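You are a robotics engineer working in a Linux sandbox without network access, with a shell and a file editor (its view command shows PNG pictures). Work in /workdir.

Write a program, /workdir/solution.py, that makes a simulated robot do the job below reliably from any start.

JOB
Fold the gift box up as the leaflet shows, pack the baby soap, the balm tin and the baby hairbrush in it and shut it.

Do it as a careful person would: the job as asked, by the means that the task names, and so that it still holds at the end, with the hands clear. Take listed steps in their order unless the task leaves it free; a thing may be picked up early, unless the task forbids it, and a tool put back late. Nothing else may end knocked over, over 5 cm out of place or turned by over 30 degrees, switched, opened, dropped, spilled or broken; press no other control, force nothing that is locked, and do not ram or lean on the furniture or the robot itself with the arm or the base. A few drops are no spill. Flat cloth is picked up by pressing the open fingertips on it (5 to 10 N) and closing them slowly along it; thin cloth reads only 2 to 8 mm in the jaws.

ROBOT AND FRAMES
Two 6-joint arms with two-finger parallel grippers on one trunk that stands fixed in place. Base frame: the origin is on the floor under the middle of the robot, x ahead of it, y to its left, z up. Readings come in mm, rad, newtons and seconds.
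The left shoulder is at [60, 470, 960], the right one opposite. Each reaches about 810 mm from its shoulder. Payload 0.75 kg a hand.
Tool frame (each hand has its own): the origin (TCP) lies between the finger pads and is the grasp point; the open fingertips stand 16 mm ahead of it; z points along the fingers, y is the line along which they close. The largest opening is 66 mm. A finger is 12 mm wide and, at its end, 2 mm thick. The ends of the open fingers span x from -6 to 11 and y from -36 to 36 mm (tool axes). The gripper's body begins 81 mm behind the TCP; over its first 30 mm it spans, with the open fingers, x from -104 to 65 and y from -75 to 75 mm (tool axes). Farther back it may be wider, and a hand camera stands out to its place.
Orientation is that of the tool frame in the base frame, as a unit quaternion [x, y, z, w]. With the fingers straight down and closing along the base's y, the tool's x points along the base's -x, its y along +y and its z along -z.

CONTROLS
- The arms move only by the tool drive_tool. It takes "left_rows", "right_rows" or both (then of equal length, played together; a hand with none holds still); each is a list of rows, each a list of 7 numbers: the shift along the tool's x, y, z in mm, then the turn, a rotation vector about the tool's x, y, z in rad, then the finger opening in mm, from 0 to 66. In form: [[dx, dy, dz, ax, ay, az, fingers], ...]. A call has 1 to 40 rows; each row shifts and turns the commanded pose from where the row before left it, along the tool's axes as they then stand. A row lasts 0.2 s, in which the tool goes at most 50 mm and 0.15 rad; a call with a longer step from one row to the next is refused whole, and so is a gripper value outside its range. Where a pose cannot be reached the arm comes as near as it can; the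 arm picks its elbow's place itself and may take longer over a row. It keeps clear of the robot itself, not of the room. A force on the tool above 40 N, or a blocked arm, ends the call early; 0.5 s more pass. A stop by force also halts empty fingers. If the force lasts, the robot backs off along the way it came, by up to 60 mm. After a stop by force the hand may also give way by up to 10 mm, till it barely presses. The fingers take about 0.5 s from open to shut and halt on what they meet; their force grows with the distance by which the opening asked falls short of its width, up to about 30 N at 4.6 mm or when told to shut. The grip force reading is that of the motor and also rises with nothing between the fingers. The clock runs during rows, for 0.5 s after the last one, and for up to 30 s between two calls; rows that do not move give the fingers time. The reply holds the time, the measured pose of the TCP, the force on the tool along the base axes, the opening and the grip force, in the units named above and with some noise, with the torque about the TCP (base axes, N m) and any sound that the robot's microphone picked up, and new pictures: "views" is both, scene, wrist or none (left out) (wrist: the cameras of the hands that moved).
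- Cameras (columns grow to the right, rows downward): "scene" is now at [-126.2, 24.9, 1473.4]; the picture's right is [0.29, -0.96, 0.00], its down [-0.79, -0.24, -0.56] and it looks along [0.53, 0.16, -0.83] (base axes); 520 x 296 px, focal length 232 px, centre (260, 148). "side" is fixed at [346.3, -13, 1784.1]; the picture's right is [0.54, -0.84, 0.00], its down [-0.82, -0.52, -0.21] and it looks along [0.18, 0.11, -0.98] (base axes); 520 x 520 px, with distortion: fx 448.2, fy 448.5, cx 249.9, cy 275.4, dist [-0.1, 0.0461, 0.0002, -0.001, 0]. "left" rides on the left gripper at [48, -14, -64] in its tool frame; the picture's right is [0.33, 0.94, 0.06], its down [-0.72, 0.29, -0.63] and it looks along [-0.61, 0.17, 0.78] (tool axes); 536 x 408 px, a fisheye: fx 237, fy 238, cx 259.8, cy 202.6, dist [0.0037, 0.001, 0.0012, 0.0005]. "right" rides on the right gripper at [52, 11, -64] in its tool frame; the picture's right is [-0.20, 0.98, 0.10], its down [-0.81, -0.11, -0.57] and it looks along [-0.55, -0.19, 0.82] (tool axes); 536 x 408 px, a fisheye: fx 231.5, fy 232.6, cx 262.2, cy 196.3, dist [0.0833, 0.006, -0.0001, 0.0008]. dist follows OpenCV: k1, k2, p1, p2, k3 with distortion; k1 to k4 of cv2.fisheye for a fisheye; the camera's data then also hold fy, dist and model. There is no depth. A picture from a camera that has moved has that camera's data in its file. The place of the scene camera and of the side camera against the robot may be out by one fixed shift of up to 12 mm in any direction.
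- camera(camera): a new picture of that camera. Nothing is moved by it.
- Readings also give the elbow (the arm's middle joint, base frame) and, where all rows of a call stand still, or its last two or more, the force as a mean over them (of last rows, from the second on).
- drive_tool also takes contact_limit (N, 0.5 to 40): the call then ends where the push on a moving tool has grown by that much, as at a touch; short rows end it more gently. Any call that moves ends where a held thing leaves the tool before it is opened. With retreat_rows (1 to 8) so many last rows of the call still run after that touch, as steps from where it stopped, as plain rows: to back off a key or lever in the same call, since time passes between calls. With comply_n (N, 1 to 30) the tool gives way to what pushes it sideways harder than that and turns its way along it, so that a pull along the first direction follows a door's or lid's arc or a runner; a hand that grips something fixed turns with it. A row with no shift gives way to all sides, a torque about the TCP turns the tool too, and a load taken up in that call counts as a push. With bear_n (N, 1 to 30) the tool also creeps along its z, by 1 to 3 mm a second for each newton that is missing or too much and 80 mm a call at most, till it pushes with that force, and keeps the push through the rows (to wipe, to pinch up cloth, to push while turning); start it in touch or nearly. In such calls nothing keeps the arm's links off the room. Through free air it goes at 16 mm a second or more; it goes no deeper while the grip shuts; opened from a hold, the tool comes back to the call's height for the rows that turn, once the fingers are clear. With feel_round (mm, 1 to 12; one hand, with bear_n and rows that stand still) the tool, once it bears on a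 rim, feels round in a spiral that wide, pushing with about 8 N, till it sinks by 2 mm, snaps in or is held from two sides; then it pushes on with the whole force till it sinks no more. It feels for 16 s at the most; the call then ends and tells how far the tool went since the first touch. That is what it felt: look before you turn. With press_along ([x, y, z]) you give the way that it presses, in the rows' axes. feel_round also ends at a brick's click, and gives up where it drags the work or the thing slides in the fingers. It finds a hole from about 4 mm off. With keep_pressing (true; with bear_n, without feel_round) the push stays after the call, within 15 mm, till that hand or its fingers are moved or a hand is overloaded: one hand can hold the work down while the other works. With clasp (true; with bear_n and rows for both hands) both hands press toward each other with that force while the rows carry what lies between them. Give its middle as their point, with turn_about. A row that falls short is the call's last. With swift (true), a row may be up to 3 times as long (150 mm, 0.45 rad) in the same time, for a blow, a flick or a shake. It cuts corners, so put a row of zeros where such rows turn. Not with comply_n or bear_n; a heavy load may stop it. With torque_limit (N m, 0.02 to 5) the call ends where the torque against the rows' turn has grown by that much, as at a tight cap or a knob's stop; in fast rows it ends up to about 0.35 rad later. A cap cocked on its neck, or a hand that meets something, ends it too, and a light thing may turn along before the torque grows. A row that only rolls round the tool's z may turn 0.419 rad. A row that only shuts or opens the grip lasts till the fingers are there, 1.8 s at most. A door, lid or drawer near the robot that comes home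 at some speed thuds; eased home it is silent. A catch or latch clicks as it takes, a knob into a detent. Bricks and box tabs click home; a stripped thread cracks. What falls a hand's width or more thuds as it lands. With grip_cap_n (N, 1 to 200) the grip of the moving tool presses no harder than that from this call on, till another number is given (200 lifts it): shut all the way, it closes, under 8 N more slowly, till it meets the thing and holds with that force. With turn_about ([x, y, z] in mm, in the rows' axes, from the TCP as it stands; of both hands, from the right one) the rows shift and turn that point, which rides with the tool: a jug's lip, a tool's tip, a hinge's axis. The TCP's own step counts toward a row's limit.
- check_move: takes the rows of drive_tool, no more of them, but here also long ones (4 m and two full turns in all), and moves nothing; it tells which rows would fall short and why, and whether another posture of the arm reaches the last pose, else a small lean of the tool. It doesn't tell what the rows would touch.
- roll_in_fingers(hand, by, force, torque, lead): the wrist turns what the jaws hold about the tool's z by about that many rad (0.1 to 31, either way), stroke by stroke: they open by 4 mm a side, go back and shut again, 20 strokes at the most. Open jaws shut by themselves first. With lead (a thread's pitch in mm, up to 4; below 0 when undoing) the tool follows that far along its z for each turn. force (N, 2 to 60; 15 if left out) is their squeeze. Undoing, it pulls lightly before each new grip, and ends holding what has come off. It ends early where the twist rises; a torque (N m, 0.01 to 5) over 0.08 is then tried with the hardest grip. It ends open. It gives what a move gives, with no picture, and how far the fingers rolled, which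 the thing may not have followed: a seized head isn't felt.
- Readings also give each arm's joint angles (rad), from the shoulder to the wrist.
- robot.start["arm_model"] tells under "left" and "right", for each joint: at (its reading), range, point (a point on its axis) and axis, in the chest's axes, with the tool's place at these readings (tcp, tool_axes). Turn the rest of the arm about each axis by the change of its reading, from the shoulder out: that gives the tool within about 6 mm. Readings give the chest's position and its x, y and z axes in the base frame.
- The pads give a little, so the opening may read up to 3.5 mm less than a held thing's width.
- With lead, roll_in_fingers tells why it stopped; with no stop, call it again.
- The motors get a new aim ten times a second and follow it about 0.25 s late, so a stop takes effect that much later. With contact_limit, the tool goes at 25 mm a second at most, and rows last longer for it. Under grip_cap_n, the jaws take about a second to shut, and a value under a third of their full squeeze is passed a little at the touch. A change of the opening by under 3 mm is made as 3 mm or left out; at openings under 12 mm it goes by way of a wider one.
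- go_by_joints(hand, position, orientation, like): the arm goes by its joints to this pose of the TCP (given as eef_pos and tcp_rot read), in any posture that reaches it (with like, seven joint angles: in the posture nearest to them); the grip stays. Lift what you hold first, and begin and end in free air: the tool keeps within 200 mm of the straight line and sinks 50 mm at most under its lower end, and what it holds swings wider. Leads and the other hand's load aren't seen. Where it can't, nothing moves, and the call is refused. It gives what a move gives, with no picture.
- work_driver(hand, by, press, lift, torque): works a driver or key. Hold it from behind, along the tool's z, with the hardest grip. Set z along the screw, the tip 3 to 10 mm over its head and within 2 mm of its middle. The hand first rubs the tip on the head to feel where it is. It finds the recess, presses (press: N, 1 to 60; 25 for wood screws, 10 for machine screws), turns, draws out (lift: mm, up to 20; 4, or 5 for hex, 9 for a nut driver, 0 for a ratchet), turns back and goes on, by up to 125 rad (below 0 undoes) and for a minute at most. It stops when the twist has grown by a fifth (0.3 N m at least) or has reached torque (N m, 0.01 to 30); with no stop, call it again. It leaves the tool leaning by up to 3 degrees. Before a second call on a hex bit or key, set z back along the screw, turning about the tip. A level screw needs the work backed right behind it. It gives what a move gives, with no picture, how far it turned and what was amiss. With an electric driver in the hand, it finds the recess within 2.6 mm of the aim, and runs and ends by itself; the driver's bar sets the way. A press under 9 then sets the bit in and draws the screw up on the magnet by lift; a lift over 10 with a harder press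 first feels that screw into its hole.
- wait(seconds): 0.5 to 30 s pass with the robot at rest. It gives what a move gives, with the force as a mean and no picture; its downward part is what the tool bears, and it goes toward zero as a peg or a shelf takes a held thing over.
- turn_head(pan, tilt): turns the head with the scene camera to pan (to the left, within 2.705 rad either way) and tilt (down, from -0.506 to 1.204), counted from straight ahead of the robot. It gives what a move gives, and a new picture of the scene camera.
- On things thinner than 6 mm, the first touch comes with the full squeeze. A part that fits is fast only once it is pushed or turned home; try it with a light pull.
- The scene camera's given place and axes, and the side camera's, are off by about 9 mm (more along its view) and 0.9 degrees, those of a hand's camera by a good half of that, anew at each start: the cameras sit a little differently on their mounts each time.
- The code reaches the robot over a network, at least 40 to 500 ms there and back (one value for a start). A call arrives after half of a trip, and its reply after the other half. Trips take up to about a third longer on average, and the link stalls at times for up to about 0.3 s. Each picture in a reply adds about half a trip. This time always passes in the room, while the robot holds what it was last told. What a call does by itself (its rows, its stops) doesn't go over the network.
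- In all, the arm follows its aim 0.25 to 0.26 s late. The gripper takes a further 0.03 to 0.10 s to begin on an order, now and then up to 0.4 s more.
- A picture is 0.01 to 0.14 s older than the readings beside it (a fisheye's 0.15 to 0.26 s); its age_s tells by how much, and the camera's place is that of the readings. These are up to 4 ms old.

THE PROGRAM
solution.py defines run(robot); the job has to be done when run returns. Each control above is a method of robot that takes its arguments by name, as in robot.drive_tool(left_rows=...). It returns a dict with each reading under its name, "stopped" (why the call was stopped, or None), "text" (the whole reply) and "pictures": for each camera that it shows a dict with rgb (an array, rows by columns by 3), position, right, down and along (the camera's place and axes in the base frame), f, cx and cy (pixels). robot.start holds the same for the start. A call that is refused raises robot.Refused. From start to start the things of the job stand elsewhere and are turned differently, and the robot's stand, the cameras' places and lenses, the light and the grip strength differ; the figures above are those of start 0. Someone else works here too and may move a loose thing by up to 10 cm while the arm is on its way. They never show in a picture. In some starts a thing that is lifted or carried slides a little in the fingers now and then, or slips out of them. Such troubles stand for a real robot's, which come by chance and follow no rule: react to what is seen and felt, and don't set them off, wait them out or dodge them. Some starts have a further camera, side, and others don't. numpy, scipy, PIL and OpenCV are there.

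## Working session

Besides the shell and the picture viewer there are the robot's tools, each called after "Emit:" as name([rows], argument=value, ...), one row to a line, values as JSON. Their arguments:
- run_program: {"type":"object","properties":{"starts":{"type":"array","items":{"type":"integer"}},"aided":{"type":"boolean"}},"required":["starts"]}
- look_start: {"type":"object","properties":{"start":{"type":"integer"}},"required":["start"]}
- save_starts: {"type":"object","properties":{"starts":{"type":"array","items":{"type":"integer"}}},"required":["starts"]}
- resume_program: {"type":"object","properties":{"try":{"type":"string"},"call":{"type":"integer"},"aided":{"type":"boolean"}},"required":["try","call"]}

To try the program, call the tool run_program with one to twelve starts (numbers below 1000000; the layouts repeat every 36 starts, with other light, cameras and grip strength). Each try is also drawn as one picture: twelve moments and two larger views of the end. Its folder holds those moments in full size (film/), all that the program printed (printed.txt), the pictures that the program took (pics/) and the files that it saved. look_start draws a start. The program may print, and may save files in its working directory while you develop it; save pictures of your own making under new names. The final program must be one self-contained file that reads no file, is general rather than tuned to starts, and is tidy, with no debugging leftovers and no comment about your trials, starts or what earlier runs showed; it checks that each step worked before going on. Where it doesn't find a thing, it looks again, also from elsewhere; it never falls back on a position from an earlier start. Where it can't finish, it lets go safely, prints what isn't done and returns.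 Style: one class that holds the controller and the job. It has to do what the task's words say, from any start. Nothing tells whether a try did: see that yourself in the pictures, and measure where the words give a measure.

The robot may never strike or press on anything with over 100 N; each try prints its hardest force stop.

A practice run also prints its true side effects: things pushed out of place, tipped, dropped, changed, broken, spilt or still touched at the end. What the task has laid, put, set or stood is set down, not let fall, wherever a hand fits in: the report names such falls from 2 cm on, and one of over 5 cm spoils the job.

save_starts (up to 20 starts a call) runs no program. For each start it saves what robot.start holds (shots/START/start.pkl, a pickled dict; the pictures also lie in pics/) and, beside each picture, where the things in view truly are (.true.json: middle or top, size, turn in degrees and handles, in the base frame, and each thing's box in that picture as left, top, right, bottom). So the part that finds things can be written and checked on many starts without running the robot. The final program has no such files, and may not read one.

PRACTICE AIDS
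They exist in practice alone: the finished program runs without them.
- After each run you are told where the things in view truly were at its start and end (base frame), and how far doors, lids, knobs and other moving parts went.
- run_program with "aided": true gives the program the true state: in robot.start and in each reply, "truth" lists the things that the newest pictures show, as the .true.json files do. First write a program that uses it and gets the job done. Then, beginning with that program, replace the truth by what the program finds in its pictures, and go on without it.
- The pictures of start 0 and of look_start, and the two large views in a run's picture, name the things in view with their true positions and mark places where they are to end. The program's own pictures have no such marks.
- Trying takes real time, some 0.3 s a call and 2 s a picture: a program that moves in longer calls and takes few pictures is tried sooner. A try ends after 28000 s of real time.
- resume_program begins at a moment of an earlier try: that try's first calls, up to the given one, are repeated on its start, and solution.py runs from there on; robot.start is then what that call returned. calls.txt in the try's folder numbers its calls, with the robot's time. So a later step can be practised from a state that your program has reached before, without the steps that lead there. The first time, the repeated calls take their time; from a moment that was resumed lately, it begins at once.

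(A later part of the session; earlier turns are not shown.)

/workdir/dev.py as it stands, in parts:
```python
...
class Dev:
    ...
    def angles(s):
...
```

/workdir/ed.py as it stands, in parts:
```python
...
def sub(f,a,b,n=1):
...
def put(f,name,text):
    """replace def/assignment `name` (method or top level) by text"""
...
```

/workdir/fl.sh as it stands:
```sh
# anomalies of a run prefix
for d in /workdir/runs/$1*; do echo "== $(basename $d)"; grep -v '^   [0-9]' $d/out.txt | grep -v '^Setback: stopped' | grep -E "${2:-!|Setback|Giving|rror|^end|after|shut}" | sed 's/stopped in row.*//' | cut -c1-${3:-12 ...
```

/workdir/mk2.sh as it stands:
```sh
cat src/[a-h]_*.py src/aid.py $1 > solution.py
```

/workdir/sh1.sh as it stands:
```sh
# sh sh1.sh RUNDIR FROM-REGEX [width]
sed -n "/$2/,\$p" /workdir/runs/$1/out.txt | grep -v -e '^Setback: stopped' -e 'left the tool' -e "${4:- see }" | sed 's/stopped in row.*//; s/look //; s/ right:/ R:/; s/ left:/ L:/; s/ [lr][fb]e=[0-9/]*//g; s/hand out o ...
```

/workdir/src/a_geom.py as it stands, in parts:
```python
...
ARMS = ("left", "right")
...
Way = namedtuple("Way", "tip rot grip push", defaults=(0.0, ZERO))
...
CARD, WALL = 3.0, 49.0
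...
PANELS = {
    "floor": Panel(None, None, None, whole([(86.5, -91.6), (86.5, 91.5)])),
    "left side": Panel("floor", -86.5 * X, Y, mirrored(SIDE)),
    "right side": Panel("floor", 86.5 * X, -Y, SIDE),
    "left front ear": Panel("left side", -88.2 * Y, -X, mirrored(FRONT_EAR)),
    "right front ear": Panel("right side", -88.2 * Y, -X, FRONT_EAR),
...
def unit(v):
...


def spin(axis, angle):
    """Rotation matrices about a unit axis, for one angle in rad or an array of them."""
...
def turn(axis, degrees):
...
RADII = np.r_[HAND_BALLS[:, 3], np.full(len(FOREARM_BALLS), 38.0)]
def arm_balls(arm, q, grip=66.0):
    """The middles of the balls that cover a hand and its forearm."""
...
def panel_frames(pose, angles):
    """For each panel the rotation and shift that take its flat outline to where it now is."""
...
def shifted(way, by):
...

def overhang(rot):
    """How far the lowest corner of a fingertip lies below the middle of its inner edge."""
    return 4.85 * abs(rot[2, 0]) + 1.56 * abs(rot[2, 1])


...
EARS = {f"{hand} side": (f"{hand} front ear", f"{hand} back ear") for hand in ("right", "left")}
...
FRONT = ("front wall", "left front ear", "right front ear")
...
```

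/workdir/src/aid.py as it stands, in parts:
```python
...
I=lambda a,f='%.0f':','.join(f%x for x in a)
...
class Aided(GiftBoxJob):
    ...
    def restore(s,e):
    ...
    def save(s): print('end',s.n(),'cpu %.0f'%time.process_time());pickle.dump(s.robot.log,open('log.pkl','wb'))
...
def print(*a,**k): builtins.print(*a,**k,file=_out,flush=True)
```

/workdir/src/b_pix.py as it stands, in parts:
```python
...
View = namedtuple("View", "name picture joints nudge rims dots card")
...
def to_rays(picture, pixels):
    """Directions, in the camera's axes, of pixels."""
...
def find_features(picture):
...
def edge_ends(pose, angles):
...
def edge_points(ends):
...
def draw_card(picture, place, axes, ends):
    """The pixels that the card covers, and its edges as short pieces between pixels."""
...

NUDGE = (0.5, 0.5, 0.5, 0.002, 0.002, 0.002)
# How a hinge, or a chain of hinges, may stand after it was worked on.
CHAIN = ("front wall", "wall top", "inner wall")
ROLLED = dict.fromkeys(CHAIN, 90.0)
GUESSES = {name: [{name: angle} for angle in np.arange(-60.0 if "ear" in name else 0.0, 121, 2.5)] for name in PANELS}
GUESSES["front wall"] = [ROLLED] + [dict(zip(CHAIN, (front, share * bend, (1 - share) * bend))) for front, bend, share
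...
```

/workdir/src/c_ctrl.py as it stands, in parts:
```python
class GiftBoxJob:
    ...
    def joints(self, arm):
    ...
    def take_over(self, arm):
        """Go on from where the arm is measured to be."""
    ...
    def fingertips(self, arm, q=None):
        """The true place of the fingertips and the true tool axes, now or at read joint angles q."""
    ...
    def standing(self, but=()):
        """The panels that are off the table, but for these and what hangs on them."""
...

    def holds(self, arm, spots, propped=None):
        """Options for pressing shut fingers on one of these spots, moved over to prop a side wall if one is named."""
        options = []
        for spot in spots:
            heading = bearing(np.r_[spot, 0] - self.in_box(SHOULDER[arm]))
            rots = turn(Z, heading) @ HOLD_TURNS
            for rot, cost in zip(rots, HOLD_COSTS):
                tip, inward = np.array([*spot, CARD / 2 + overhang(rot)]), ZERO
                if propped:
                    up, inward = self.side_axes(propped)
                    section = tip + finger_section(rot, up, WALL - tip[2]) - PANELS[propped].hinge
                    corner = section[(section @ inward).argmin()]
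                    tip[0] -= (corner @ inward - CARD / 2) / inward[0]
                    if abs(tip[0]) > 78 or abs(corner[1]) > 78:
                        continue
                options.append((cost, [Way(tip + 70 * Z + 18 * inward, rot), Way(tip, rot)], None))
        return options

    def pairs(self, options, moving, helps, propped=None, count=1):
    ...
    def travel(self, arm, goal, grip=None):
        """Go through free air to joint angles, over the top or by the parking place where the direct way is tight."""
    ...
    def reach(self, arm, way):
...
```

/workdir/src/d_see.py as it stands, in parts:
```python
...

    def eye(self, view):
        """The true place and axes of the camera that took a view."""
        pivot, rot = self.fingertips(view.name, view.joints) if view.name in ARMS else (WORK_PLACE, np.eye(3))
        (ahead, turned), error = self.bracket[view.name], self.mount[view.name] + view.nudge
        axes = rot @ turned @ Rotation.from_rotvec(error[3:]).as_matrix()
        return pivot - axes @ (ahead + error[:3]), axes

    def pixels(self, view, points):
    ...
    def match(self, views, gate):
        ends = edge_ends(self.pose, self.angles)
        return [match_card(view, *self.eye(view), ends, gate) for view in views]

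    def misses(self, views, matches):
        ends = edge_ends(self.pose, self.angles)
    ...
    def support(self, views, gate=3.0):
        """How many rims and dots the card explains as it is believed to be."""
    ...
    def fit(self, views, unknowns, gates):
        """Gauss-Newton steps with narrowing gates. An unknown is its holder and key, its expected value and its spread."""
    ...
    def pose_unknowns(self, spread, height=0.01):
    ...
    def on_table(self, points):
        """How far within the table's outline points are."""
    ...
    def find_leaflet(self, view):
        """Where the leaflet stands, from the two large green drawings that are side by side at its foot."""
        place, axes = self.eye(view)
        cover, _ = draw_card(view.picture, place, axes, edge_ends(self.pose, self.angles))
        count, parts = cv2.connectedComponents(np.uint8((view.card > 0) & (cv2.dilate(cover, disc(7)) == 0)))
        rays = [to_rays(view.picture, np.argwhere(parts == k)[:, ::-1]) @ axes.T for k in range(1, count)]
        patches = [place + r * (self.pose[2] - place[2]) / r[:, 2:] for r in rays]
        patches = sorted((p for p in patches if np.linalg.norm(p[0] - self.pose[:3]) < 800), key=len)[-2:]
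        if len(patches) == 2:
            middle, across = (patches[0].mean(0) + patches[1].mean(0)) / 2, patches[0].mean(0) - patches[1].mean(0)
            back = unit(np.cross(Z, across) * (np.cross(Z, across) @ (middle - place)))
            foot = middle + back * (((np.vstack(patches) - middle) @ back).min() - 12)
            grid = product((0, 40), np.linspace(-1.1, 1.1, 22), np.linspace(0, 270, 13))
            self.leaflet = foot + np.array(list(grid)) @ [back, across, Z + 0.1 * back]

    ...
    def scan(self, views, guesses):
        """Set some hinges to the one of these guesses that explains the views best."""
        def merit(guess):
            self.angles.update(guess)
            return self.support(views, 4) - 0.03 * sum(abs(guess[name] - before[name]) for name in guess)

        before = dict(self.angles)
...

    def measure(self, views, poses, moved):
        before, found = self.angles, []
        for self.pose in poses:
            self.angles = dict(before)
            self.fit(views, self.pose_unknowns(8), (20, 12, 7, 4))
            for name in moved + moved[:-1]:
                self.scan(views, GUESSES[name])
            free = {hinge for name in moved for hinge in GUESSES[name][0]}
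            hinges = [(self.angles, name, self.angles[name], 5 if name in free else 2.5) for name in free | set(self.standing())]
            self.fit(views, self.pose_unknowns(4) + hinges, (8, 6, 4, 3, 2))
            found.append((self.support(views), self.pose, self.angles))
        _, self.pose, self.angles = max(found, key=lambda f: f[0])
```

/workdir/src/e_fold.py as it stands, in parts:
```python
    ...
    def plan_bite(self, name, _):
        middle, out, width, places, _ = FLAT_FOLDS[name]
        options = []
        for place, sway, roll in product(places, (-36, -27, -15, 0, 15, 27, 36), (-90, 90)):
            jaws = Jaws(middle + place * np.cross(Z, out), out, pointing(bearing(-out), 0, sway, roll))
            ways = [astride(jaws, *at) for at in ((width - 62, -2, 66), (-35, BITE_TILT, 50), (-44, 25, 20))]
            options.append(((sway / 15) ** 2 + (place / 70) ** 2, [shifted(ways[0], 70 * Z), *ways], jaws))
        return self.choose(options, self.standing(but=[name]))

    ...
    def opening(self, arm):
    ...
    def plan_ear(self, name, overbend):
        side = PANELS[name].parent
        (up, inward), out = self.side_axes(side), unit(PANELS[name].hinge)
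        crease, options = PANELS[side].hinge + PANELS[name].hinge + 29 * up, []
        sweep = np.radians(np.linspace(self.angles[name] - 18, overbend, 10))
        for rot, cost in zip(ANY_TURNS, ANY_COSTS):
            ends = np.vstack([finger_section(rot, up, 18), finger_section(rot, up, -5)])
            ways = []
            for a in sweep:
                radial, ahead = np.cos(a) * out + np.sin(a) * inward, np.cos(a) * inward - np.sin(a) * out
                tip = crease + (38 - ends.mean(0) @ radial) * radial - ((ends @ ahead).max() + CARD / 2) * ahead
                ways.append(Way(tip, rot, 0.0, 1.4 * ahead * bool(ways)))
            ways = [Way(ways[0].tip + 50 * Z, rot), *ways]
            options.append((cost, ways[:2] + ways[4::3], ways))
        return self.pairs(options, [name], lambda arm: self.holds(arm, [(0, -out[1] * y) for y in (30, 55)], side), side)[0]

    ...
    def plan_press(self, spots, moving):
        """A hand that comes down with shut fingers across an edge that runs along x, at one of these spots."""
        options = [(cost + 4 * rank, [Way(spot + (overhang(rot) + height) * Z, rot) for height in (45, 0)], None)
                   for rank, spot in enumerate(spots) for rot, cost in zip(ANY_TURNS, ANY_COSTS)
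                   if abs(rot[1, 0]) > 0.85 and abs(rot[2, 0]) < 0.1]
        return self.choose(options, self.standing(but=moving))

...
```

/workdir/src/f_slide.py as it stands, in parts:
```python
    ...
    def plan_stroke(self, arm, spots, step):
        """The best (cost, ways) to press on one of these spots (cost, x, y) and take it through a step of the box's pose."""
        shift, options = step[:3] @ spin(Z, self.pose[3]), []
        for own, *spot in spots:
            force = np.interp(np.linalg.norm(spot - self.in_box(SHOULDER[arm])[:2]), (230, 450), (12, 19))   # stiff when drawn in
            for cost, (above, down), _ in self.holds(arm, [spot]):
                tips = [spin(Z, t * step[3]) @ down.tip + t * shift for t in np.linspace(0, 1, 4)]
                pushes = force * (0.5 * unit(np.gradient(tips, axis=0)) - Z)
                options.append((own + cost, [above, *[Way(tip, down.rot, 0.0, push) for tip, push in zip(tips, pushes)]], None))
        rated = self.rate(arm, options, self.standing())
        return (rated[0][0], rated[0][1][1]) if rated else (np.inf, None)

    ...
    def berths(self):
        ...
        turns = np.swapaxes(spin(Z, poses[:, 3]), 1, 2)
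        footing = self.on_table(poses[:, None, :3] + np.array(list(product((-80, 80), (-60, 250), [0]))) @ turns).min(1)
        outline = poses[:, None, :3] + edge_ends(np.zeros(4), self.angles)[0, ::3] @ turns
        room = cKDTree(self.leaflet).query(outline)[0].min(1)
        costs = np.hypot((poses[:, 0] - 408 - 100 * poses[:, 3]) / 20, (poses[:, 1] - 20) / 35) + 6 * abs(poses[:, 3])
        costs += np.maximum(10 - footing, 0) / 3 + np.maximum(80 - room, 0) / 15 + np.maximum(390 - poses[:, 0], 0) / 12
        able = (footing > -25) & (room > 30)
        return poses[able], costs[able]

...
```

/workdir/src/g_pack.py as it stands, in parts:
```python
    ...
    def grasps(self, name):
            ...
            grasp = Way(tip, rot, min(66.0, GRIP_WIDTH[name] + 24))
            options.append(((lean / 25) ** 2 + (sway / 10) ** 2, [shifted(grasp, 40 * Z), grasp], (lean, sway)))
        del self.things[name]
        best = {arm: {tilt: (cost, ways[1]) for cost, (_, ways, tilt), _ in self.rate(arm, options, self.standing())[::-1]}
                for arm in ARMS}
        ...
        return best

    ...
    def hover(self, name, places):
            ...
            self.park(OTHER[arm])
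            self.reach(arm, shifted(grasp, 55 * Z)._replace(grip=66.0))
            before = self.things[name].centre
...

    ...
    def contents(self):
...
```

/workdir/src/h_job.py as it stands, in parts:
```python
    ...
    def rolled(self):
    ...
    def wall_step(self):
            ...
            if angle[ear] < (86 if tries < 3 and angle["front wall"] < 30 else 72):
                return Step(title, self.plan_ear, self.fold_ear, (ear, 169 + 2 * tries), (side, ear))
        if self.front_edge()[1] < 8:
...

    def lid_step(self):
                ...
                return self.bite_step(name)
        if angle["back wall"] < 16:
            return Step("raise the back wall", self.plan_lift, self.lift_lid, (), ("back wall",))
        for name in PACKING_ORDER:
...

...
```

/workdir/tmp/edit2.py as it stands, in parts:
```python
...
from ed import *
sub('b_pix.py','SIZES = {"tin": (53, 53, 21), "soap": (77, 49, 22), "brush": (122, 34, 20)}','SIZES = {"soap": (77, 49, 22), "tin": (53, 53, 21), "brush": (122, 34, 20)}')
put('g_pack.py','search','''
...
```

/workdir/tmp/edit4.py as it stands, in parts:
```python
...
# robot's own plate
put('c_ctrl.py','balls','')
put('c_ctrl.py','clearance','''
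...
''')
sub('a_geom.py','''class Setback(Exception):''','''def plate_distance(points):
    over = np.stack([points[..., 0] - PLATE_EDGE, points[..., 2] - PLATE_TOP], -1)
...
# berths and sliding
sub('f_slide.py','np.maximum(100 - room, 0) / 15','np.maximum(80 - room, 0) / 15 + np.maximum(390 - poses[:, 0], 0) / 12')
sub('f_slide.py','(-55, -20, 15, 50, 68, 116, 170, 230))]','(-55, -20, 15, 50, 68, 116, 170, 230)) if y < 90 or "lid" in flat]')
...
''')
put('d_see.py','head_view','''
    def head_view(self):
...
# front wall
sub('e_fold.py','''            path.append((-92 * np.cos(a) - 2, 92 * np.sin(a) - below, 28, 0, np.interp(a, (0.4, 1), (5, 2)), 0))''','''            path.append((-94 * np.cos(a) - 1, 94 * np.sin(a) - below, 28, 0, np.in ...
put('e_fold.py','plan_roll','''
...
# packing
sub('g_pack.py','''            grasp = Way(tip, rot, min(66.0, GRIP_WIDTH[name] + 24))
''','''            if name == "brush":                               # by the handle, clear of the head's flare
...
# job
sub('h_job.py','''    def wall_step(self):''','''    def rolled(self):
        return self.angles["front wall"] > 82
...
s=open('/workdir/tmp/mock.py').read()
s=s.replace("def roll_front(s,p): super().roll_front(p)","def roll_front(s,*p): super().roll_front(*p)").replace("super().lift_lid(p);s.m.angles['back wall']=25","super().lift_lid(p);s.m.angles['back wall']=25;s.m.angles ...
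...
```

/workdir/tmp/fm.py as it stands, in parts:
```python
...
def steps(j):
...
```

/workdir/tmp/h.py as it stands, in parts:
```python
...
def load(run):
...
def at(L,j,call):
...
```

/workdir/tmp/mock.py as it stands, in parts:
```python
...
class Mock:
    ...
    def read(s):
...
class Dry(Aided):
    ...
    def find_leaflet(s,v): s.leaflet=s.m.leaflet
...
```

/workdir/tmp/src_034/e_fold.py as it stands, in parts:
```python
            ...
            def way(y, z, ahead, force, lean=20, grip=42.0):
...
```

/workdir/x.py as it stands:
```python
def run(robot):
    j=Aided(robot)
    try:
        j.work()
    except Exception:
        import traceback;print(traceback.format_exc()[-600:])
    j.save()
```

```bash
cd /workdir && export OMP_NUM_THREADS=1 && cat > tmp/c10.py <<'E'
import pickle,glob,sys,numpy as np
for d in sorted(sum([glob.glob(f'/workdir/runs/{r}*') for r in sys.argv[1:]],[])):
    L=pickle.load(open(d+'/log.pkl','rb'));last={};o=[]
    for i,e in enumerate(L):
        for t in e['r'].get('truth') or []:
            n=t['name']
            if n.startswith(('gift','baby','balm')) or 'centre' not in t: continue
            c=np.array(t['centre'])
            if n in last and np.linalg.norm(c-last[n][1])>1.5: o.append(f"{n} {last[n][0]}-{i} {np.round(c-last[n][1])}")
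            last[n]=(i,c)
    if o: print(d[-12:],o)
E
python tmp/c10.py 098 099 102; grep -v -e 'left the tool' runs/102_start146/out.txt | head -32 | cut -c1-110;  grep -v -e 'left the tool' runs/102_start164/out.txt | head -32 | cut -c1-110
```

```text
/098_start79 ['dolly peg 1185-1185 [ 58. -20.   0.]', 'dolly peg 1185-1186 [-58.  20.   0.]', 'dolly peg 1186-1186 [ 58. -20.   0.]', 'dolly peg 1186-1187 [-58.  20.   0.]', 'dolly peg 1187-1187 [ 58. -20.   0.]']
102_start146 ['leaflet 110-138 [ 9. -1.  0.]', 'leaflet 146-155 [5. 0. 0.]', 'leaflet 369-378 [3. 1. 0.]']
102_start172 ['leaflet 84-136 [6. 0. 0.]']
37 cal 248,350,749,2 err 12,-7,-1 -1.2,-0.1,-0.4,5.4,3.0,-1.2 21,1,-1 0.2,0.6,0.1,-3.9,-0.6,0.3 -2,-0,1 cpu 3
44 see soap 415,-76,86 0.75 err -3,0,-1
50 see tin 372,110,0 0.76 err 1,2
56 see brush 518,40,268 0.64 err 1,-6,-6
60 see soap 412,-78,88 0.62 err -6,-1,1
77 laid soap 670,-250,0
83 see brush 512,40,272 0.65 err -5,-6,-2
98 laid brush 650,-130,270
104 see tin 364,106,0 0.71 err -6,-1
118 laid tin 570,-290,270
121 slide from 248,350,749,2 gap 152,-410,0,-2 l(50,220)442 r(50,-170)437
141 slide from 373,-2,749,-6 gap 27,-58,0,6 l(0,280)57 r(0,-170)74
211 cal 400,-60,751,-0 err 6,-9,1 -1.1,-0.6,-0.8,5.4,3.7,-0.7 18,1,-4 0.4,0.8,-0.1,-4.2,-0.3,0.5 -0,-0,4 cpu 3
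224 right side 3 right: 233 look rs=9
244 right side 2 right: 253 look d(-4,-0,-0,-1) rs=23
264 right side 1 right: 273 look d(-3,-1,-0,-1) rs=35
283 right side 1 right: 292 look rs=65/63
310 set the right side upright 1 right: 320 look d(-3,-1,-0,-1) rs=89 rfe=-36 rbe=-35
333 left side 10 right: 342 look ls=6
354 left side 12 right: 363 look ls=20
364 slide from 381,-59,751,-3 gap 19,-1,0,3 l(0,280)3 r(0,-170)29
389 look
399 left side 3 right: 408 look d(5,3,0,1) ls=33
423 set the right side upright 1 right: 433 look d(2,-3,-0,0) rs=95 rfe=-41 rbe=-40
446 left side 1 right: 455 look d(4,5,-0,1) ls=65
472 set the left side upright 3 left: 482 look ls=91 lfe=-39 lbe=-38
496 right front ear 9 right: 506 look rs=84 rfe=88
518 right back ear 18 left: 528 look rs=82/81 rbe=91
546 left front ear 6 right: 556 look ls=84 lfe=91
572 left back ear 17 left: 582 look ls=82 lfe=87/72 lbe=93
593 inner wall 5 right: 602 look lfe=74/72 lbe=90/93 iw=12
617 left front ear 11 right: 627 look ls=77 lfe=97 lbe=86 iw=16/12
37 cal 341,265,742,-41 err -5,-1,-0 -0.4,-0.3,0.0,1.8,0.3,0.3 -3,2,1 0.0,-0.4,-0.2,0.4,0.8,2.5 -2,-3,-1 cpu 3
44 see soap 336,31,294 0.86 err -2,0,0
50 see tin 407,-69,0 0.81 err -1,-0
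56 see brush 501,35,110 0.73 err -2,4,5
60 see tin 412,-70,0 0.79 err 4,2
73 laid tin 390,-330,0
79 see soap 340,26,294 0.79 err 4,-2,0
91 laid soap 490,-330,0
97 see brush 502,48,104 0.48 err -9,14,-1
100 see brush 502,32,106 0.76 err 1,3,1
103 see brush 502,48,104 0.48 err -9,14,-1
106 see brush 502,32,106 0.77 err 1,3,1
Setback: the brush does not lie still
115 see brush 502,48,104 0.47 err -10,14,-1
118 see brush 503,32,106 0.76 err 1,3,1
121 see brush 503,52,104 0.48 err -11,18,-1
125 see brush 502,32,104 0.76 err 0,3,-1
Setback: the brush does not lie still
134 see brush 502,46,102 0.46 err -9,13,-3
152 laid brush 630,-310,0
155 slide from 341,265,742,-41 gap 74,-245,0,41 l(0,280)208 r(50,-170)321
173 slide from 411,39,742,-3 gap 4,-19,-0,3 l(0,280)23 r(0,-170)24
247 cal 416,23,743,-1 err -3,-3,1 -0.7,-0.0,-0.1,2.0,0.2,-0.0 -3,1,1 -0.1,-0.2,-0.2,0.4,0.8,2.3 -3,-2,-1 cpu 5
261 right side 6 left: 271 look rs=18
285 right side 6 left: 295 look d(-5,2,0,0) rs=32/29
309 right side 6 left: 319 look d(-12,3,0,1) rs=38/35
331 right side 5 left: 341 look rs=66/64
356 set the right side upright 2 left: 367 look rs=89/87 rfe=-30 rbe=-29
380 left side 6 right: 389 look ls=20
404 set the right side upright 1 left: 415 look rs=95 rfe=-41 rbe=-40
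426 left side 5 right: 435 look ls=32
447 left side 5 left: 456 look d(8,-1,0,-1) ls=39/37
```

```bash
cd /workdir && export OMP_NUM_THREADS=1 && cat > tmp/a7.py <<'E'
exec(open('/workdir/tmp/h.py').read())
for d in sorted(glob.glob('/workdir/runs/102*')+glob.glob('/workdir/runs/099*')):
    run=d.split('/')[-1];L,j=load(run);e=[e for e in L if e.get('mark')=='cal'][-1];j.restore(e)
    t=[t for e in L[:60] for t in e['r'].get('truth') or [] if t['name']=='leaflet']
    print(run[-3:],I(j.leaflet.mean(0)),I(j.leaflet[0]),I(j.leaflet[-13]),t and (I(t[0]['centre']),t[0]['yaw'],t[0]['size']))
L,j=load('102_start164');st,v,name,a=[s for e in L[95:98] for s in e.get('spots',[])][0]
L,j=load('102_start146');p=[e['r']['pictures']['scene']['rgb'] for e in L[1:10] if 'scene' in e['r'].get('pictures',{})][-1]
im=Image.new('RGB',(1040+536,592));im.paste(Image.fromarray(p).resize((1040,592),Image.LANCZOS),(0,0));im.paste(Image.fromarray(v[1]['rgb']),(1040,0));im.save('/workdir/tmp/v.png')
E
python tmp/a7.py
```

```text
109 761,367,875 708,604,740 787,127,740 ('785,348,875', -82.0, [420.0, 193.0, 265.0])
110 563,393,883 497,161,748 602,629,748 ('603,370,881', -95.0, [420.0, 193.0, 265.0])
113 412,381,867 231,537,732 572,208,732 ('449,415,867', -48.0, [420.0, 193.0, 265.0])
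119 677,475,880 673,236,745 653,711,745 ('713,461,876', -80.0, [420.0, 193.0, 265.0])
121 868,114,870 832,-122,735 877,350,735 ('905,109,867', -89.0, [420.0, 193.0, 265.0])
133 676,473,875 650,233,740 676,713,740 ('730,448,873', -87.0, [420.0, 193.0, 265.0])
139 657,345,870 621,584,735 665,106,735 ('699,321,864', -88.0, [420.0, 193.0, 265.0])
142 718,275,868 694,513,733 716,38,733 ('766,254,866', -91.0, [420.0, 193.0, 265.0])
144 887,241,875 844,1,740 904,481,740 []
146 570,395,884 506,164,749 608,629,749 ('603,370,881', -95.0, [420.0, 193.0, 265.0])
148 725,243,875 674,8,740 749,481,740 ('769,218,876', -92.0, [420.0, 193.0, 265.0])
149 415,378,868 237,535,733 573,203,733 ('449,415,867', -48.0, [420.0, 193.0, 265.0])
150 815,188,880 729,-37,745 875,419,745 ('852,155,877', -101.0, [420.0, 193.0, 265.0])
155 674,478,879 606,707,744 715,245,744 ('713,461,876', -80.0, [420.0, 193.0, 265.0])
157 872,106,871 835,-132,736 882,345,736 ('905,109,867', -89.0, [420.0, 193.0, 265.0])
159 697,499,874 676,258,739 692,738,739 ('733,472,870', -85.0, [420.0, 193.0, 265.0])
164 732,245,877 658,15,742 780,480,742 ('773,219,873', -98.0, [420.0, 193.0, 265.0])
169 685,473,876 654,234,741 688,711,741 ('730,448,873', -87.0, [420.0, 193.0, 265.0])
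172 705,282,878 605,61,743 779,511,743 ('736,236,874', -105.0, [420.0, 193.0, 265.0])
175 649,342,870 617,104,735 654,580,735 ('699,321,864', -88.0, [420.0, 193.0, 265.0])
```

View /workdir/tmp/v.png

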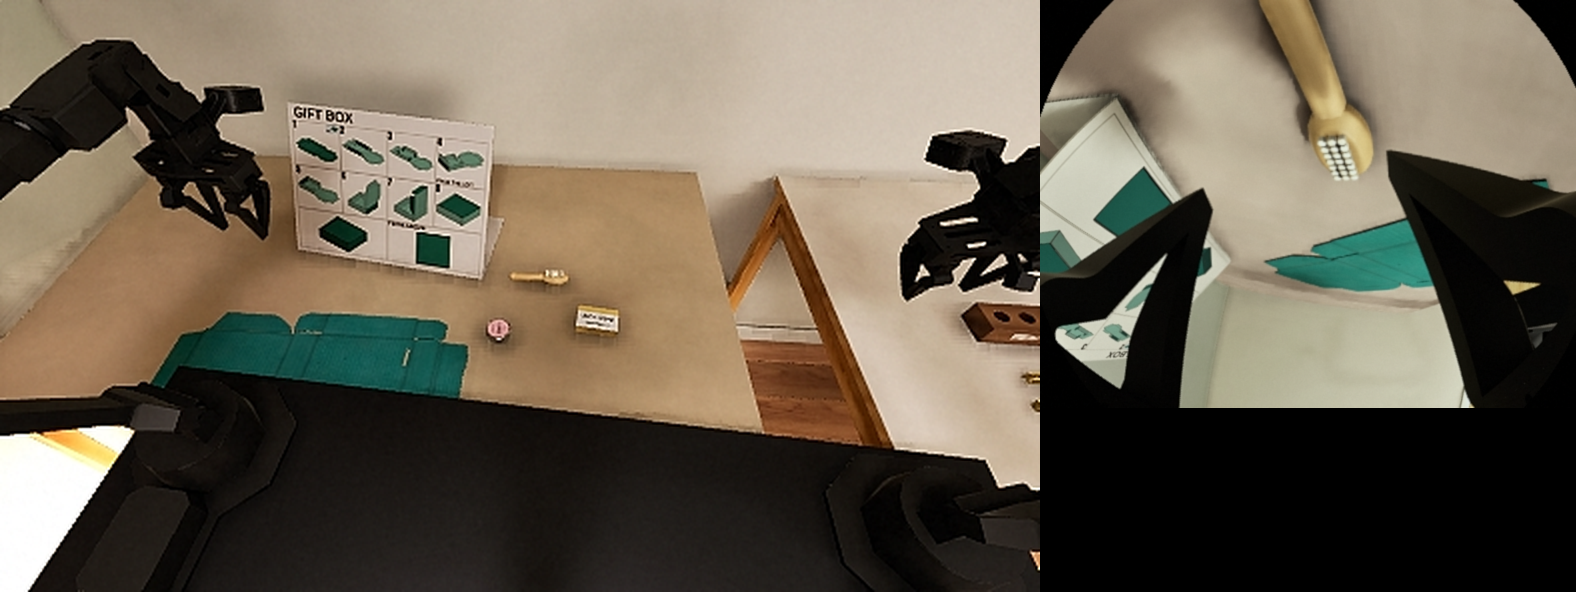

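```bash
cd /workdir && export OMP_NUM_THREADS=1 && cat > tmp/a8.py <<'E'
exec(open('/workdir/tmp/h.py').read())
for run,m,rng in [('102_start146',364,range(364,380)),('102_start146',141,range(141,156)),('102_start172',None,range(84,137))]:
    L,j=load(run);at(L,j,m) if m else j.restore([e for e in L if e.get('mark')=='cal'][-1]);o=[]
    for c in rng:
        if L[c]['tag']!='drive_tool': continue
        j.reading=L[c]['r']
        for w in ARMS:
            balls=arm_balls(w,j.joints(w)+j.offsets[w],j.opening(w))+j.shift[w];d=cKDTree(j.leaflet).query(balls)[0]-RADII
            if d.min()<70: o.append(f"{c}{w[0]}:{d.min():.0f}#{d.argmin()}({I(j.fingertips(w)[0])})")
    print(run,*o)
E
python tmp/a8.py; grep -E 'slide|laid' runs/102_start172/out.txt | head
```

```text
102_start146 365l:62#14(401,224,820) 366l:67#14(397,221,821) 367l:61#14(396,220,759) 368l:61#14(394,221,753) 369l:62#14(394,221,753) 370l:62#14(394,221,752) 371l:62#14(394,221,752) 372l:62#14(394,221,752) 373l:62#14(394,221,752) 374l:62#14(394,221,752) 375l:60#14(396,222,753) 376l:55#14(402,222,752) 377l:64#14(401,222,823) 378l:63#14(401,221,823)
102_start146 142l:70#14(400,275,819) 143l:65#14(400,279,756) 144l:64#14(400,278,756) 145l:64#14(400,278,751) 146l:64#14(400,278,751) 147l:64#14(400,277,751) 148l:64#14(400,277,751) 149l:64#14(400,277,751) 150l:64#14(400,277,751) 151l:64#14(400,277,751) 152l:54#14(403,222,751) 153l:59#14(406,224,819)
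102_start172
68 laid soap 390,-310,180
89 laid brush 530,-310,0
109 laid tin 290,-310,0
112 slide from 423,285,743,47 gap -23,-265,0,-47 l(0,68)266
123 slide from 405,22,743,46 gap -5,-2,-0,-46 l(50,220)173 r(0,-170)139
139 slide from 392,13,743,6 gap 8,7,-0,-6 l(0,280)40 r(0,-170)12
1058 laid brush 454,22,89
1119 laid soap 376,-12,179
1146 laid tin 386,64,269
```

```bash
cd /workdir && export OMP_NUM_THREADS=1 && cat > tmp/a8.py <<'E'
exec(open('/workdir/tmp/h.py').read())
for run,m,rng in [('102_start146',364,range(364,383)),('102_start146',141,range(141,158)),('102_start172',123,range(112,139))]:
    L,j=load(run);at(L,j,m)
    print(run,[(i,I(t['centre'])) for i in rng for t in L[i]['r'].get('truth') or [] if t['name']=='leaflet'][::3])
    for c in rng:
        if L[c]['tag']!='drive_tool': continue
        p=max(i for i in range(c) if 'left_joint angles' in L[i]['r']);w='left'
        j.reading=L[c]['r'];goal=j.joints(w);j.reading=L[p]['r'];j.take_over(w);j.grip[w]=j.opening(w)
        if abs(goal-j.joints(w)).max()<.3: continue
        def drive(steps):
            path=np.array([s[0] for s in steps[w]]);balls=arm_balls(w,path+j.offsets[w],np.full(len(path),66.))+j.shift[w];d=cKDTree(j.leaflet).query(balls)[0]-RADII
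            k=np.unravel_index(d.argmin(),d.shape);print(' ',c,len(path),'room %.0f'%d.min(),k,I(balls[k]))
        j.drive=drive;j.travel(w,goal)
E
python tmp/a8.py
```

```text
102_start146 [(364, '617,369,881'), (367, '617,369,881'), (378, '620,370,881'), (381, '620,370,881')]
  365 10 room 49 (np.int64(9), np.int64(11)) 455,221,928
  379 10 room 57 (np.int64(0), np.int64(11)) 454,247,965
102_start146 [(141, '612,369,881'), (144, '612,369,881'), (155, '617,369,881')]
  142 9 room 57 (np.int64(8), np.int64(11)) 455,278,927
  154 10 room 53 (np.int64(0), np.int64(11)) 459,256,962
102_start172 [(136, '742,236,874')]
  113 8 room 202 (np.int64(7), np.int64(15)) 450,299,934
  118 7 room 142 (np.int64(5), np.int64(15)) 448,101,865
  121 15 room 147 (np.int64(1), np.int64(15)) 452,79,991
  124 9 room 247 (np.int64(6), np.int64(15)) 382,204,997
  134 5 room 92 (np.int64(4), np.int64(15)) 528,197,863
  137 11 room 113 (np.int64(0), np.int64(15)) 523,215,966
```

```bash
cd /workdir && export OMP_NUM_THREADS=1 && grep -n "shadow" src/b_pix.py && python - <<'E'
from ed import *
# leaflet
sub('d_see.py',"@ back).min() - 12)","@ back).min() - 34)")
sub('d_see.py',"Z + 0.1 * back]","Z + 0.18 * back]")
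sub('d_see.py',"product((0, 40), np.linspace(-1.1","product((0, 60), np.linspace(-1.1")
sub('f_slide.py',"edge_ends(np.zeros(4), self.angles)[0, ::3] @ turns","edge_points(edge_ends(np.zeros(4), self.angles))[::7] @ turns")
sub('f_slide.py',"cKDTree(self.leaflet).query(outline)[0].min(1)","cKDTree(self.leaflet).query(outline, distance_upper_bound=60)[0].min(1)")
sub('f_slide.py',"np.maximum(80 - room, 0) / 15","np.maximum(50 - room, 0) / 15")
sub('f_slide.py',"(room > 30)","(room > 12)")
# tracker
sub('b_pix.py',"NUDGE = (","SLOTS = np.array([(side * x, -84.3, 0) for side in (-1, 1) for x in range(29, 67, 3)])\nNUDGE = (")
sub('d_see.py','''    def eye(self, view):''','''    def without_slots(self, view):
        """The table, seen through the slots in the floor, looks like a dotted edge."""
        slots = self.pixels(view, self.pose[:3] + SLOTS @ spin(Z, self.pose[3]).T)
        return view._replace(dots=view.dots[cdist(view.dots, slots).min(1) > 6])

    def eye(self, view):''')
sub('d_see.py','''            return self.support(views, 4) - 0.03 * sum(abs(guess[name] - before[name]) for name in guess)
''','''            ends = edge_ends(self.pose, self.angles)
            area = sum(view.card[draw_card(view.picture, *self.eye(view), ends)[0] > 0].sum() for view in views)
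            return self.support(views, 4) + area / 70 - 0.03 * sum(abs(guess[name] - before[name]) for name in guess)
''')
put('d_see.py','measure','''
    def measure(self, views, poses, moved):
        """Fit the box to views, beginning at each of these poses, and keep the best."""
        before, found = self.angles | (TRAY if self.rolled() else {}), []
        for self.pose in poses:
            self.angles = dict(before)
            self.fit(views, self.pose_unknowns(8), (20, 12, 7, 4))
            clean = [self.without_slots(view) for view in views]
            for name in moved + moved[:-1]:
                self.scan(clean, GUESSES[name])
            free = {hinge for name in moved for hinge in GUESSES[name][0]}
            hinges = [(self.angles, name, self.angles[name], 5 if name in free else 2.5) for name in free | set(self.standing())]
            self.fit(clean, self.pose_unknowns(4) + hinges, (8, 6, 4, 3, 2))
            found.append((self.support(clean), self.pose, self.angles))
        _, self.pose, self.angles = max(found, key=lambda f: f[0])
''')
sub('b_pix.py',"GUESSES = {name:","TRAY = dict.fromkeys((*CHAIN, *FRONT, *EARS), 90.0)\nGUESSES = {name:")
sub('h_job.py',"(ear, 169 + 2 * tries), (side, ear))","(ear, 169 + 2 * tries), (side, *EARS[side]))")
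sub('h_job.py','''        if angle["back wall"] < 16:
''','''        if angle["back wall"] + angle["lid"] < (17 if self.tries["raise the back wall"] < 3 and not self.contents() else 11):
''')
# footing, holder clear of the ears
sub('c_ctrl.py','''    def holds(self, arm, spots, propped=None):
        """Options for pressing shut fingers on one of these spots, moved over to prop a side wall if one is named."""
        options = []
''','''    def borne(self, spot):
        """Whether the table is under a spot of the box, so that it can be pressed."""
        return self.on_table(self.pose[:3] + spin(Z, self.pose[3]) @ spot) > 8

    def holds(self, arm, spots, propped=None):
        """Options for pressing shut fingers on one of these spots, moved over to prop a side wall if one is named."""
        options, frames = [], panel_frames(np.zeros(4), self.angles)
''')
sub('c_ctrl.py','''                    tip[0] -= (corner @ inward - CARD / 2) / inward[0]
                    if abs(tip[0]) > 78 or abs(corner[1]) > 78:
                        continue
                options.append((cost, [Way(tip + 70 * Z + 18 * inward, rot), Way(tip, rot)], None))''','''                    tip[0] -= (corner @ inward - CARD / 2) / inward[0]
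                    if abs(tip[0]) > 78 or abs(corner[1]) > 78 or (section @ ends).max() > 80:
                        continue
                options.append((cost, [Way(tip + 70 * Z + 18 * inward, rot), Way(tip, rot)], None))''')
sub('c_ctrl.py','''        options, frames = [], panel_frames(np.zeros(4), self.angles)
''','''        options = []
        ends = np.transpose([unit(PANELS[ear].hinge) * (self.angles[ear] > 50) for ear in EARS.get(propped, ())])
''')
sub('c_ctrl.py','''Way(tip, rot)], None))
        return options
''','''Way(tip, rot)], None))
        return [option for option in options if self.borne(option[1][1].tip)]
''')
sub('e_fold.py',"for y in (30, 55)], side)","for y in (25, 40, 52)], side)")
sub('e_fold.py','''            options.append(((sway / 15) ** 2 + (place / 70) ** 2, [shifted(ways[0], 70 * Z), *ways], jaws))
''','''            if self.borne(jaws.crease + (width - 62) * out):
                options.append(((sway / 15) ** 2 + (place / 70) ** 2, [shifted(ways[0], 70 * Z), *ways], jaws))
''')
sub('e_fold.py',"if abs(rot[1, 0]) > 0.85 and abs(rot[2, 0]) < 0.1]","if abs(rot[1, 0]) > 0.85 and abs(rot[2, 0]) < 0.1 and self.borne(spot)]")
sub('f_slide.py','''                options.append((own + cost, [above, *[Way''','''                if self.borne(tips[-1]):
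                    options.append((own + cost, [above, *[Way''')
# hover along the fingers
sub('a_geom.py','''def overhang(rot):''','''def drawn_back(way):
    """Where an open hand has a good view of what it is to take."""
    return shifted(way, 25 * Z - 42 * way.rot[:, 2])._replace(grip=66.0)


def overhang(rot):''')
sub('g_pack.py',"[shifted(grasp, 40 * Z), grasp], (lean, sway))","[drawn_back(grasp), shifted(grasp, 40 * Z), grasp], (lean, sway))")
sub('g_pack.py',"{tilt: (cost, ways[1]) for","{tilt: (cost, ways[-1]) for")
sub('g_pack.py',"self.reach(arm, shifted(grasp, 55 * Z)._replace(grip=66.0))","self.reach(arm, drawn_back(grasp))")
E
sh mk2.sh x.py; cat tmp/m2.py; (timeout 560 python tmp/m2.py 0 2 6 28 > tmp/o0.txt 2>&1 & timeout 560 python tmp/m2.py 5 4 13 1 > tmp/o1.txt 2>&1; wait); cut -c1-600 tmp/o0.txt tmp/o1.txt | tail -40
```

```text
73:    shadow = close_up & (sample(2 * red - green - blue, rims[:, :2] - 4 * rims[:, 2:]) > 6)
74:    return rims[~shadow], np.argwhere(dots)[:, ::-1].astype(float), card
exec(open('/workdir/tmp/mock.py').read())
class Fast(Dry):
    def sync(s): s.pose=s.m.pose.copy();s.angles={k:np.float64(v) for k,v in s.m.angles.items()}
    def snap(s,n): return None
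    def find_box(s,*a): s.sync();return 1
    def calibrate(s,*a): s.sync()
    def measure(s,*a): s.sync()
    def find_things(s,v): s.things.update({n:t for n,t in s.m.things.items() if n not in s.packed})
    def spot(s,v,n,*p): s.things[n]=s.m.things[n];return True
    def do(s,step):
        p=step.plan
        def plan(*a):
            r=p(*a);s.cost=r[:2];return r
        try: GiftBoxJob.do(s,step._replace(plan=plan))
        finally:
            if s.cost[0]>14: print(short(step.title),'%.0f'%s.cost[0],end='; ')
    def carry(s,n,places):
        c=s.plan_carry(n,places)[0];GiftBoxJob.carry(s,n,places);t=s.things[n]
        if s.inset(outline_of(t)).min()>-9: print(n[0]+'@'+I([*s.in_box(t.centre)[:2],(t.heading-np.degrees(s.pose[3]))%180,c]))
        elif c>14: print(n,'%.0f'%c,I(t.centre[:2]),end='; ')
    def plan_slide(s,gap):
        global print
        p=print;print=lambda*a:0;r=super().plan_slide(gap);print=p;print('>',I(s.m.pose[[0,1,3]]*[1,1,57.3]),end='; ');return r
_p=print
def print(*a,end='; '):
    if 'heard' not in str(a): _p(*a,end=end,flush=True)
for st in map(int,sys.argv[1:]):
    _p('\n',st,end=': ')
    try: m=Mock(st);j=Fast(m);j.work()
    except Exception as e:
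        import traceback;_p(traceback.format_exc()[-300:])

 0: > 490,-20,0; > 475,-60,-15; > 475,-20,0; ftrbe 33; b@-4,56,0,8; s@36,-20,90,7; t@-40,-32,150,4; The box is folded, packed and shut.; 
 2: brush 15 630,-210; > 385,0,3; > 385,-60,15; soap 25 270,-210; > 460,-0,30; > 430,-20,15; 412 tow from 430,-20,750,15 gap 0,20,0,15 0 right; 461 tow from 430,0,750,30 gap 0,-20,0,-15 0 right; b@-4,-40,0,11; s@36,36,90,6; t@-32,44,120,3; The box is folded, packed and shut.; 
 6: brush 17 410,-450; > 460,-40,0; ftrbe 15; b@-4,-40,0,6; s@36,36,90,5; t@-40,40,150,5; The box is folded, packed and shut.; 
 28: > 400,20,47; > 400,20,-0; b@4,-40,0,7; s@36,36,90,5; t@-40,40,150,5; The box is folded, packed and shut.; 

 5: > 400,-120,15; ftlbe 26; 346 tow from 400,-120,736,15 gap 45,-20,0,-0 0 right; 418 tow from 445,-140,736,15 gap -30,40,0,0 0 right; b@-4,56,0,30; s@40,-20,90,9; t@-40,-32,0,2; 505 tow from 415,-100,736,15 gap 0,-40,0,0 2 right; Setback: out of reach; brush 73 510,-350; brush 63 530,-350; brush 63 530,-350; brush 63 530,-350; brush 63 530,-350; brush 63 530,-350; brush 63 530,-350; brush 63 530,-350; Giving up: could not pack the brush. Not done: pack the brush, shut the lid.; 
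 4: > 460,0,0; > 415,20,-15; b@-48,12,90,10; s@36,-20,90,7; t@24,48,120,20; The box is folded, packed and shut.; 
 13: > 445,-0,-8; > 445,0,0; > 415,20,-15; b@-4,-40,0,11; s@36,36,90,8; t@-36,44,90,9; The box is folded, packed and shut.; 
 1: > 445,20,0; > 415,20,-15; b@48,4,90,9; s@-36,-20,90,6; t@-4,48,90,14; The box is folded, packed and shut.; 
```

```bash
cd /workdir && export OMP_NUM_THREADS=1 && cat > tmp/a9.py <<'E'
exec(open('/workdir/tmp/h.py').read())
L,j=load('102_start146');j.restore([e for e in L if e.get('mark')=='cal'][0]);p=[e['r']['pictures']['scene'] for e in L[1:10] if 'scene' in e['r'].get('pictures',{})][-1]
v=View('scene',p,None,np.zeros(6),*find_features(p));place,axes=j.eye(v)
for px,h in [((288,101),265),((495,125),265),((299,251),0),((483,278),0),((503,219),0)]:
    r=to_rays(p,np.array([px])/2-.25)@axes.T;print(px,place+r*(j.pose[2]+h-place[2])/r[:,2:])
j.find_leaflet(v);print(j.leaflet[[0,12,273,285]])
for d in sorted(glob.glob('/workdir/runs/102*')+glob.glob('/workdir/runs/099*')):
    run=d.split('/')[-1];L,j=load(run);j.restore([e for e in L if e.get('mark')=='cal'][0]);p=[e['r']['pictures']['scene'] for e in L[1:10] if 'scene' in e['r'].get('pictures',{})][-1]
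    j.find_leaflet(View('scene',p,None,np.zeros(6),*find_features(p)))
    T={t['name']:t for e in L[:36] for t in e['r'].get('truth') or []}
    if 'leaflet' not in T: continue
    t=T['leaflet'];P=(j.leaflet[[0,273]]-(j.pose[:3]-T['gift box']['centre'])-t['centre'])@turn(Z,t['yaw']);P=P[P[:,0].argsort()];print(run[-3:],I(t['centre'][:2]),I(P[0,:2]),I(P[1,:2]),end=' | ')
E
python tmp/a9.py
```

```text
(288, 101) [[ 693.05  563.46 1013.58]]
(495, 125) [[ 647.85  142.8  1013.58]]
(299, 251) [[538.42 577.19 748.58]]
(483, 278) [[504.34 160.04 748.58]]
(503, 219) [[690.86 144.81 748.58]]
[[ 483.63  166.38  748.58]
 [ 531.82  160.05 1018.58]
 [ 545.49  637.41  748.58]
 [ 593.68  631.08 1018.58]]
109 785,348 -259,-82 218,-105 | 110 603,370 -266,-92 209,-112 | 113 449,415 -236,-101 236,-108 | 133 730,448 -269,-94 209,-105 | 139 699,321 -260,-91 217,-103 | 142 766,254 -255,-97 218,-107 | 146 603,370 -267,-93 208,-113 | 148 769,218 -257,-96 218,-111 | 149 449,415 -233,-98 237,-110 | 159 733,472 -269,-87 209,-105 | 169 730,448 -269,-85 208,-103 | 172 736,236 -275,-95 207,-108 | 175 699,321 -260,-92 217,-106 | 
```

```bash
cd /workdir && export OMP_NUM_THREADS=1 && python - <<'E'
from ed import *
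sub('d_see.py',"patches = [place + r * (self.pose[2] - place[2])","patches = [place + r * (self.pose[2] + 42 - place[2])")
sub('d_see.py','''            foot = middle + back * (((np.vstack(patches) - middle) @ back).min() - 34)
            grid = product((0, 60), np.linspace(-1.1, 1.1, 22), np.linspace(0, 270, 13))
            self.leaflet = foot + np.array(list(grid)) @ [back, across, Z + 0.18 * back]
''','''            grid = np.array(list(product((0, 50, 100, 150, 190), np.linspace(-230, 230, 22), np.linspace(0, 270, 13))))
            grid = grid[grid @ [1, 0, 0.5] <= 190]            # it leans back on its stand
            self.leaflet = middle - 30 * back - 42 * Z + grid @ [back, unit(across), Z + 0.5 * back]
''')
E
sh mk2.sh x.py; python tmp/a9.py | tail -1;  (timeout 560 python tmp/m2.py 2 28 31 > tmp/o0.txt 2>&1 & timeout 560 python tmp/m2.py 5 11 > tmp/o1.txt 2>&1; wait); cut -c1-600 tmp/o0.txt tmp/o1.txt | tail -40
```

```text
109 785,348 -235,-84 224,-107 | 110 603,370 -231,-87 229,-106 | 113 449,415 -233,-95 226,-102 | 133 730,448 -234,-91 225,-102 | 139 699,321 -234,-89 226,-100 | 142 766,254 -232,-95 228,-104 | 146 603,370 -231,-87 228,-107 | 148 769,218 -233,-93 227,-108 | 149 449,415 -231,-91 228,-103 | 159 733,472 -235,-87 225,-104 | 169 730,448 -234,-87 226,-104 | 172 736,236 -236,-90 224,-103 | 175 699,321 -233,-90 226,-103 | 
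 2: brush 15 350,-290; > 385,-20,0; > 400,-20,15; ftlbe 24; 372 tow from 400,-20,750,15 gap -15,20,0,-15 0 right; b@-4,-40,0,6; s@36,36,90,5; t@-40,40,60,10; The box is folded, packed and shut.; 
 28: > 400,20,47; > 400,20,-0; b@4,-40,0,7; s@36,36,90,5; t@-40,40,150,5; The box is folded, packed and shut.; 
 31: brush 19 550,-290; > 415,20,-9; > 415,20,0; b@48,4,90,8; s@-28,-32,0,4; t@-36,40,30,7; The box is folded, packed and shut.; 

 5: > 400,-100,15; ftlbe 22; 344 tow from 400,-100,736,15 gap 30,20,0,-0 0 right; b@4,56,0,24; s@-36,-20,90,4; t@32,-32,90,3; The box is folded, packed and shut.; 
 11: brush 49 310,-150; > 415,20,0; b@-4,-40,0,7; s@36,36,90,7; t@-28,48,120,6; The box is folded, packed and shut.; 
```

```bash
cd /workdir && python - <<'E'
from ed import *
sub('d_see.py',"middle - 30 * back","middle - 34 * back")
E
sh fl.sh 099 'shut the lid|raise the back' 130 | grep -v 'Setback' | sed 's/look //; s/ [lr][fb]e=[0-9/-]*//g' | cut -c1-100 | head -40; grep -h -E 'bw=' runs/08[4-9]*/out.txt runs/08[4-9]*/printed.txt runs/096*/out.txt 2>/dev/null | cut -c1-140 | head -40
```

```text
== 099_start109
990 raise the back wall 4 left: 1000 ls=94/91 wt=94/90 bw=23/26 lw=96/94
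1113 shut the lid 3 left: 1123 fw=86 bw=90/88 lid=89/95 flap=73/85
== 099_start110
Giving up: could not roll the inner wall in. Not done: fold the walls, pack the soap, pack the tin, 
== 099_start113
Giving up: could not roll the inner wall in. Not done: fold the walls, pack the soap, pack the tin, 
== 099_start119
1178 raise the back wall 4 left: 1188 bw=25/28 lw=87/85 flap=66/69
1424 shut the lid 4 left: 1434 d(5,-47,-0,-1) rs=95/91 bw=42 lid=21 rw=99/95
Giving up: could not shut the lid. Not done: shut the lid.
== 099_start121
1105 raise the back wall 2 left: 1116 bw=23/26 lid=2/-1 lw=87/85
1420 shut the lid 2 left: 1430 d(8,-40,-0,2) bw=41/43 lid=23/20 rw=98/94
Giving up: could not shut the lid. Not done: shut the lid.
== 099_start133
937 raise the back wall 2 left: 947 wt=92/81 iw=90/98 bw=23/26 lid=3/-1 lw=95/93
Giving up: could not pack the brush. Not done: pack the tin, pack the brush, shut the lid.
== 099_start139
1086 raise the back wall 3 left: 1096 d(1,3,0,-0) bw=24/27 lw=88/85 flap=62/65
Giving up: could not shut the lid. Not done: shut the lid.
== 099_start142
916 raise the back wall 4 left: 926 bw=17/20 rw=99/95
1042 shut the lid 0 left: 1052 bw=88 lid=96/95 lw=102/94 flap=48/85
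1072 raise the back wall 1 left: 1082 look d(3,1,0,-3) bw=13/25 lid=4/-1
```

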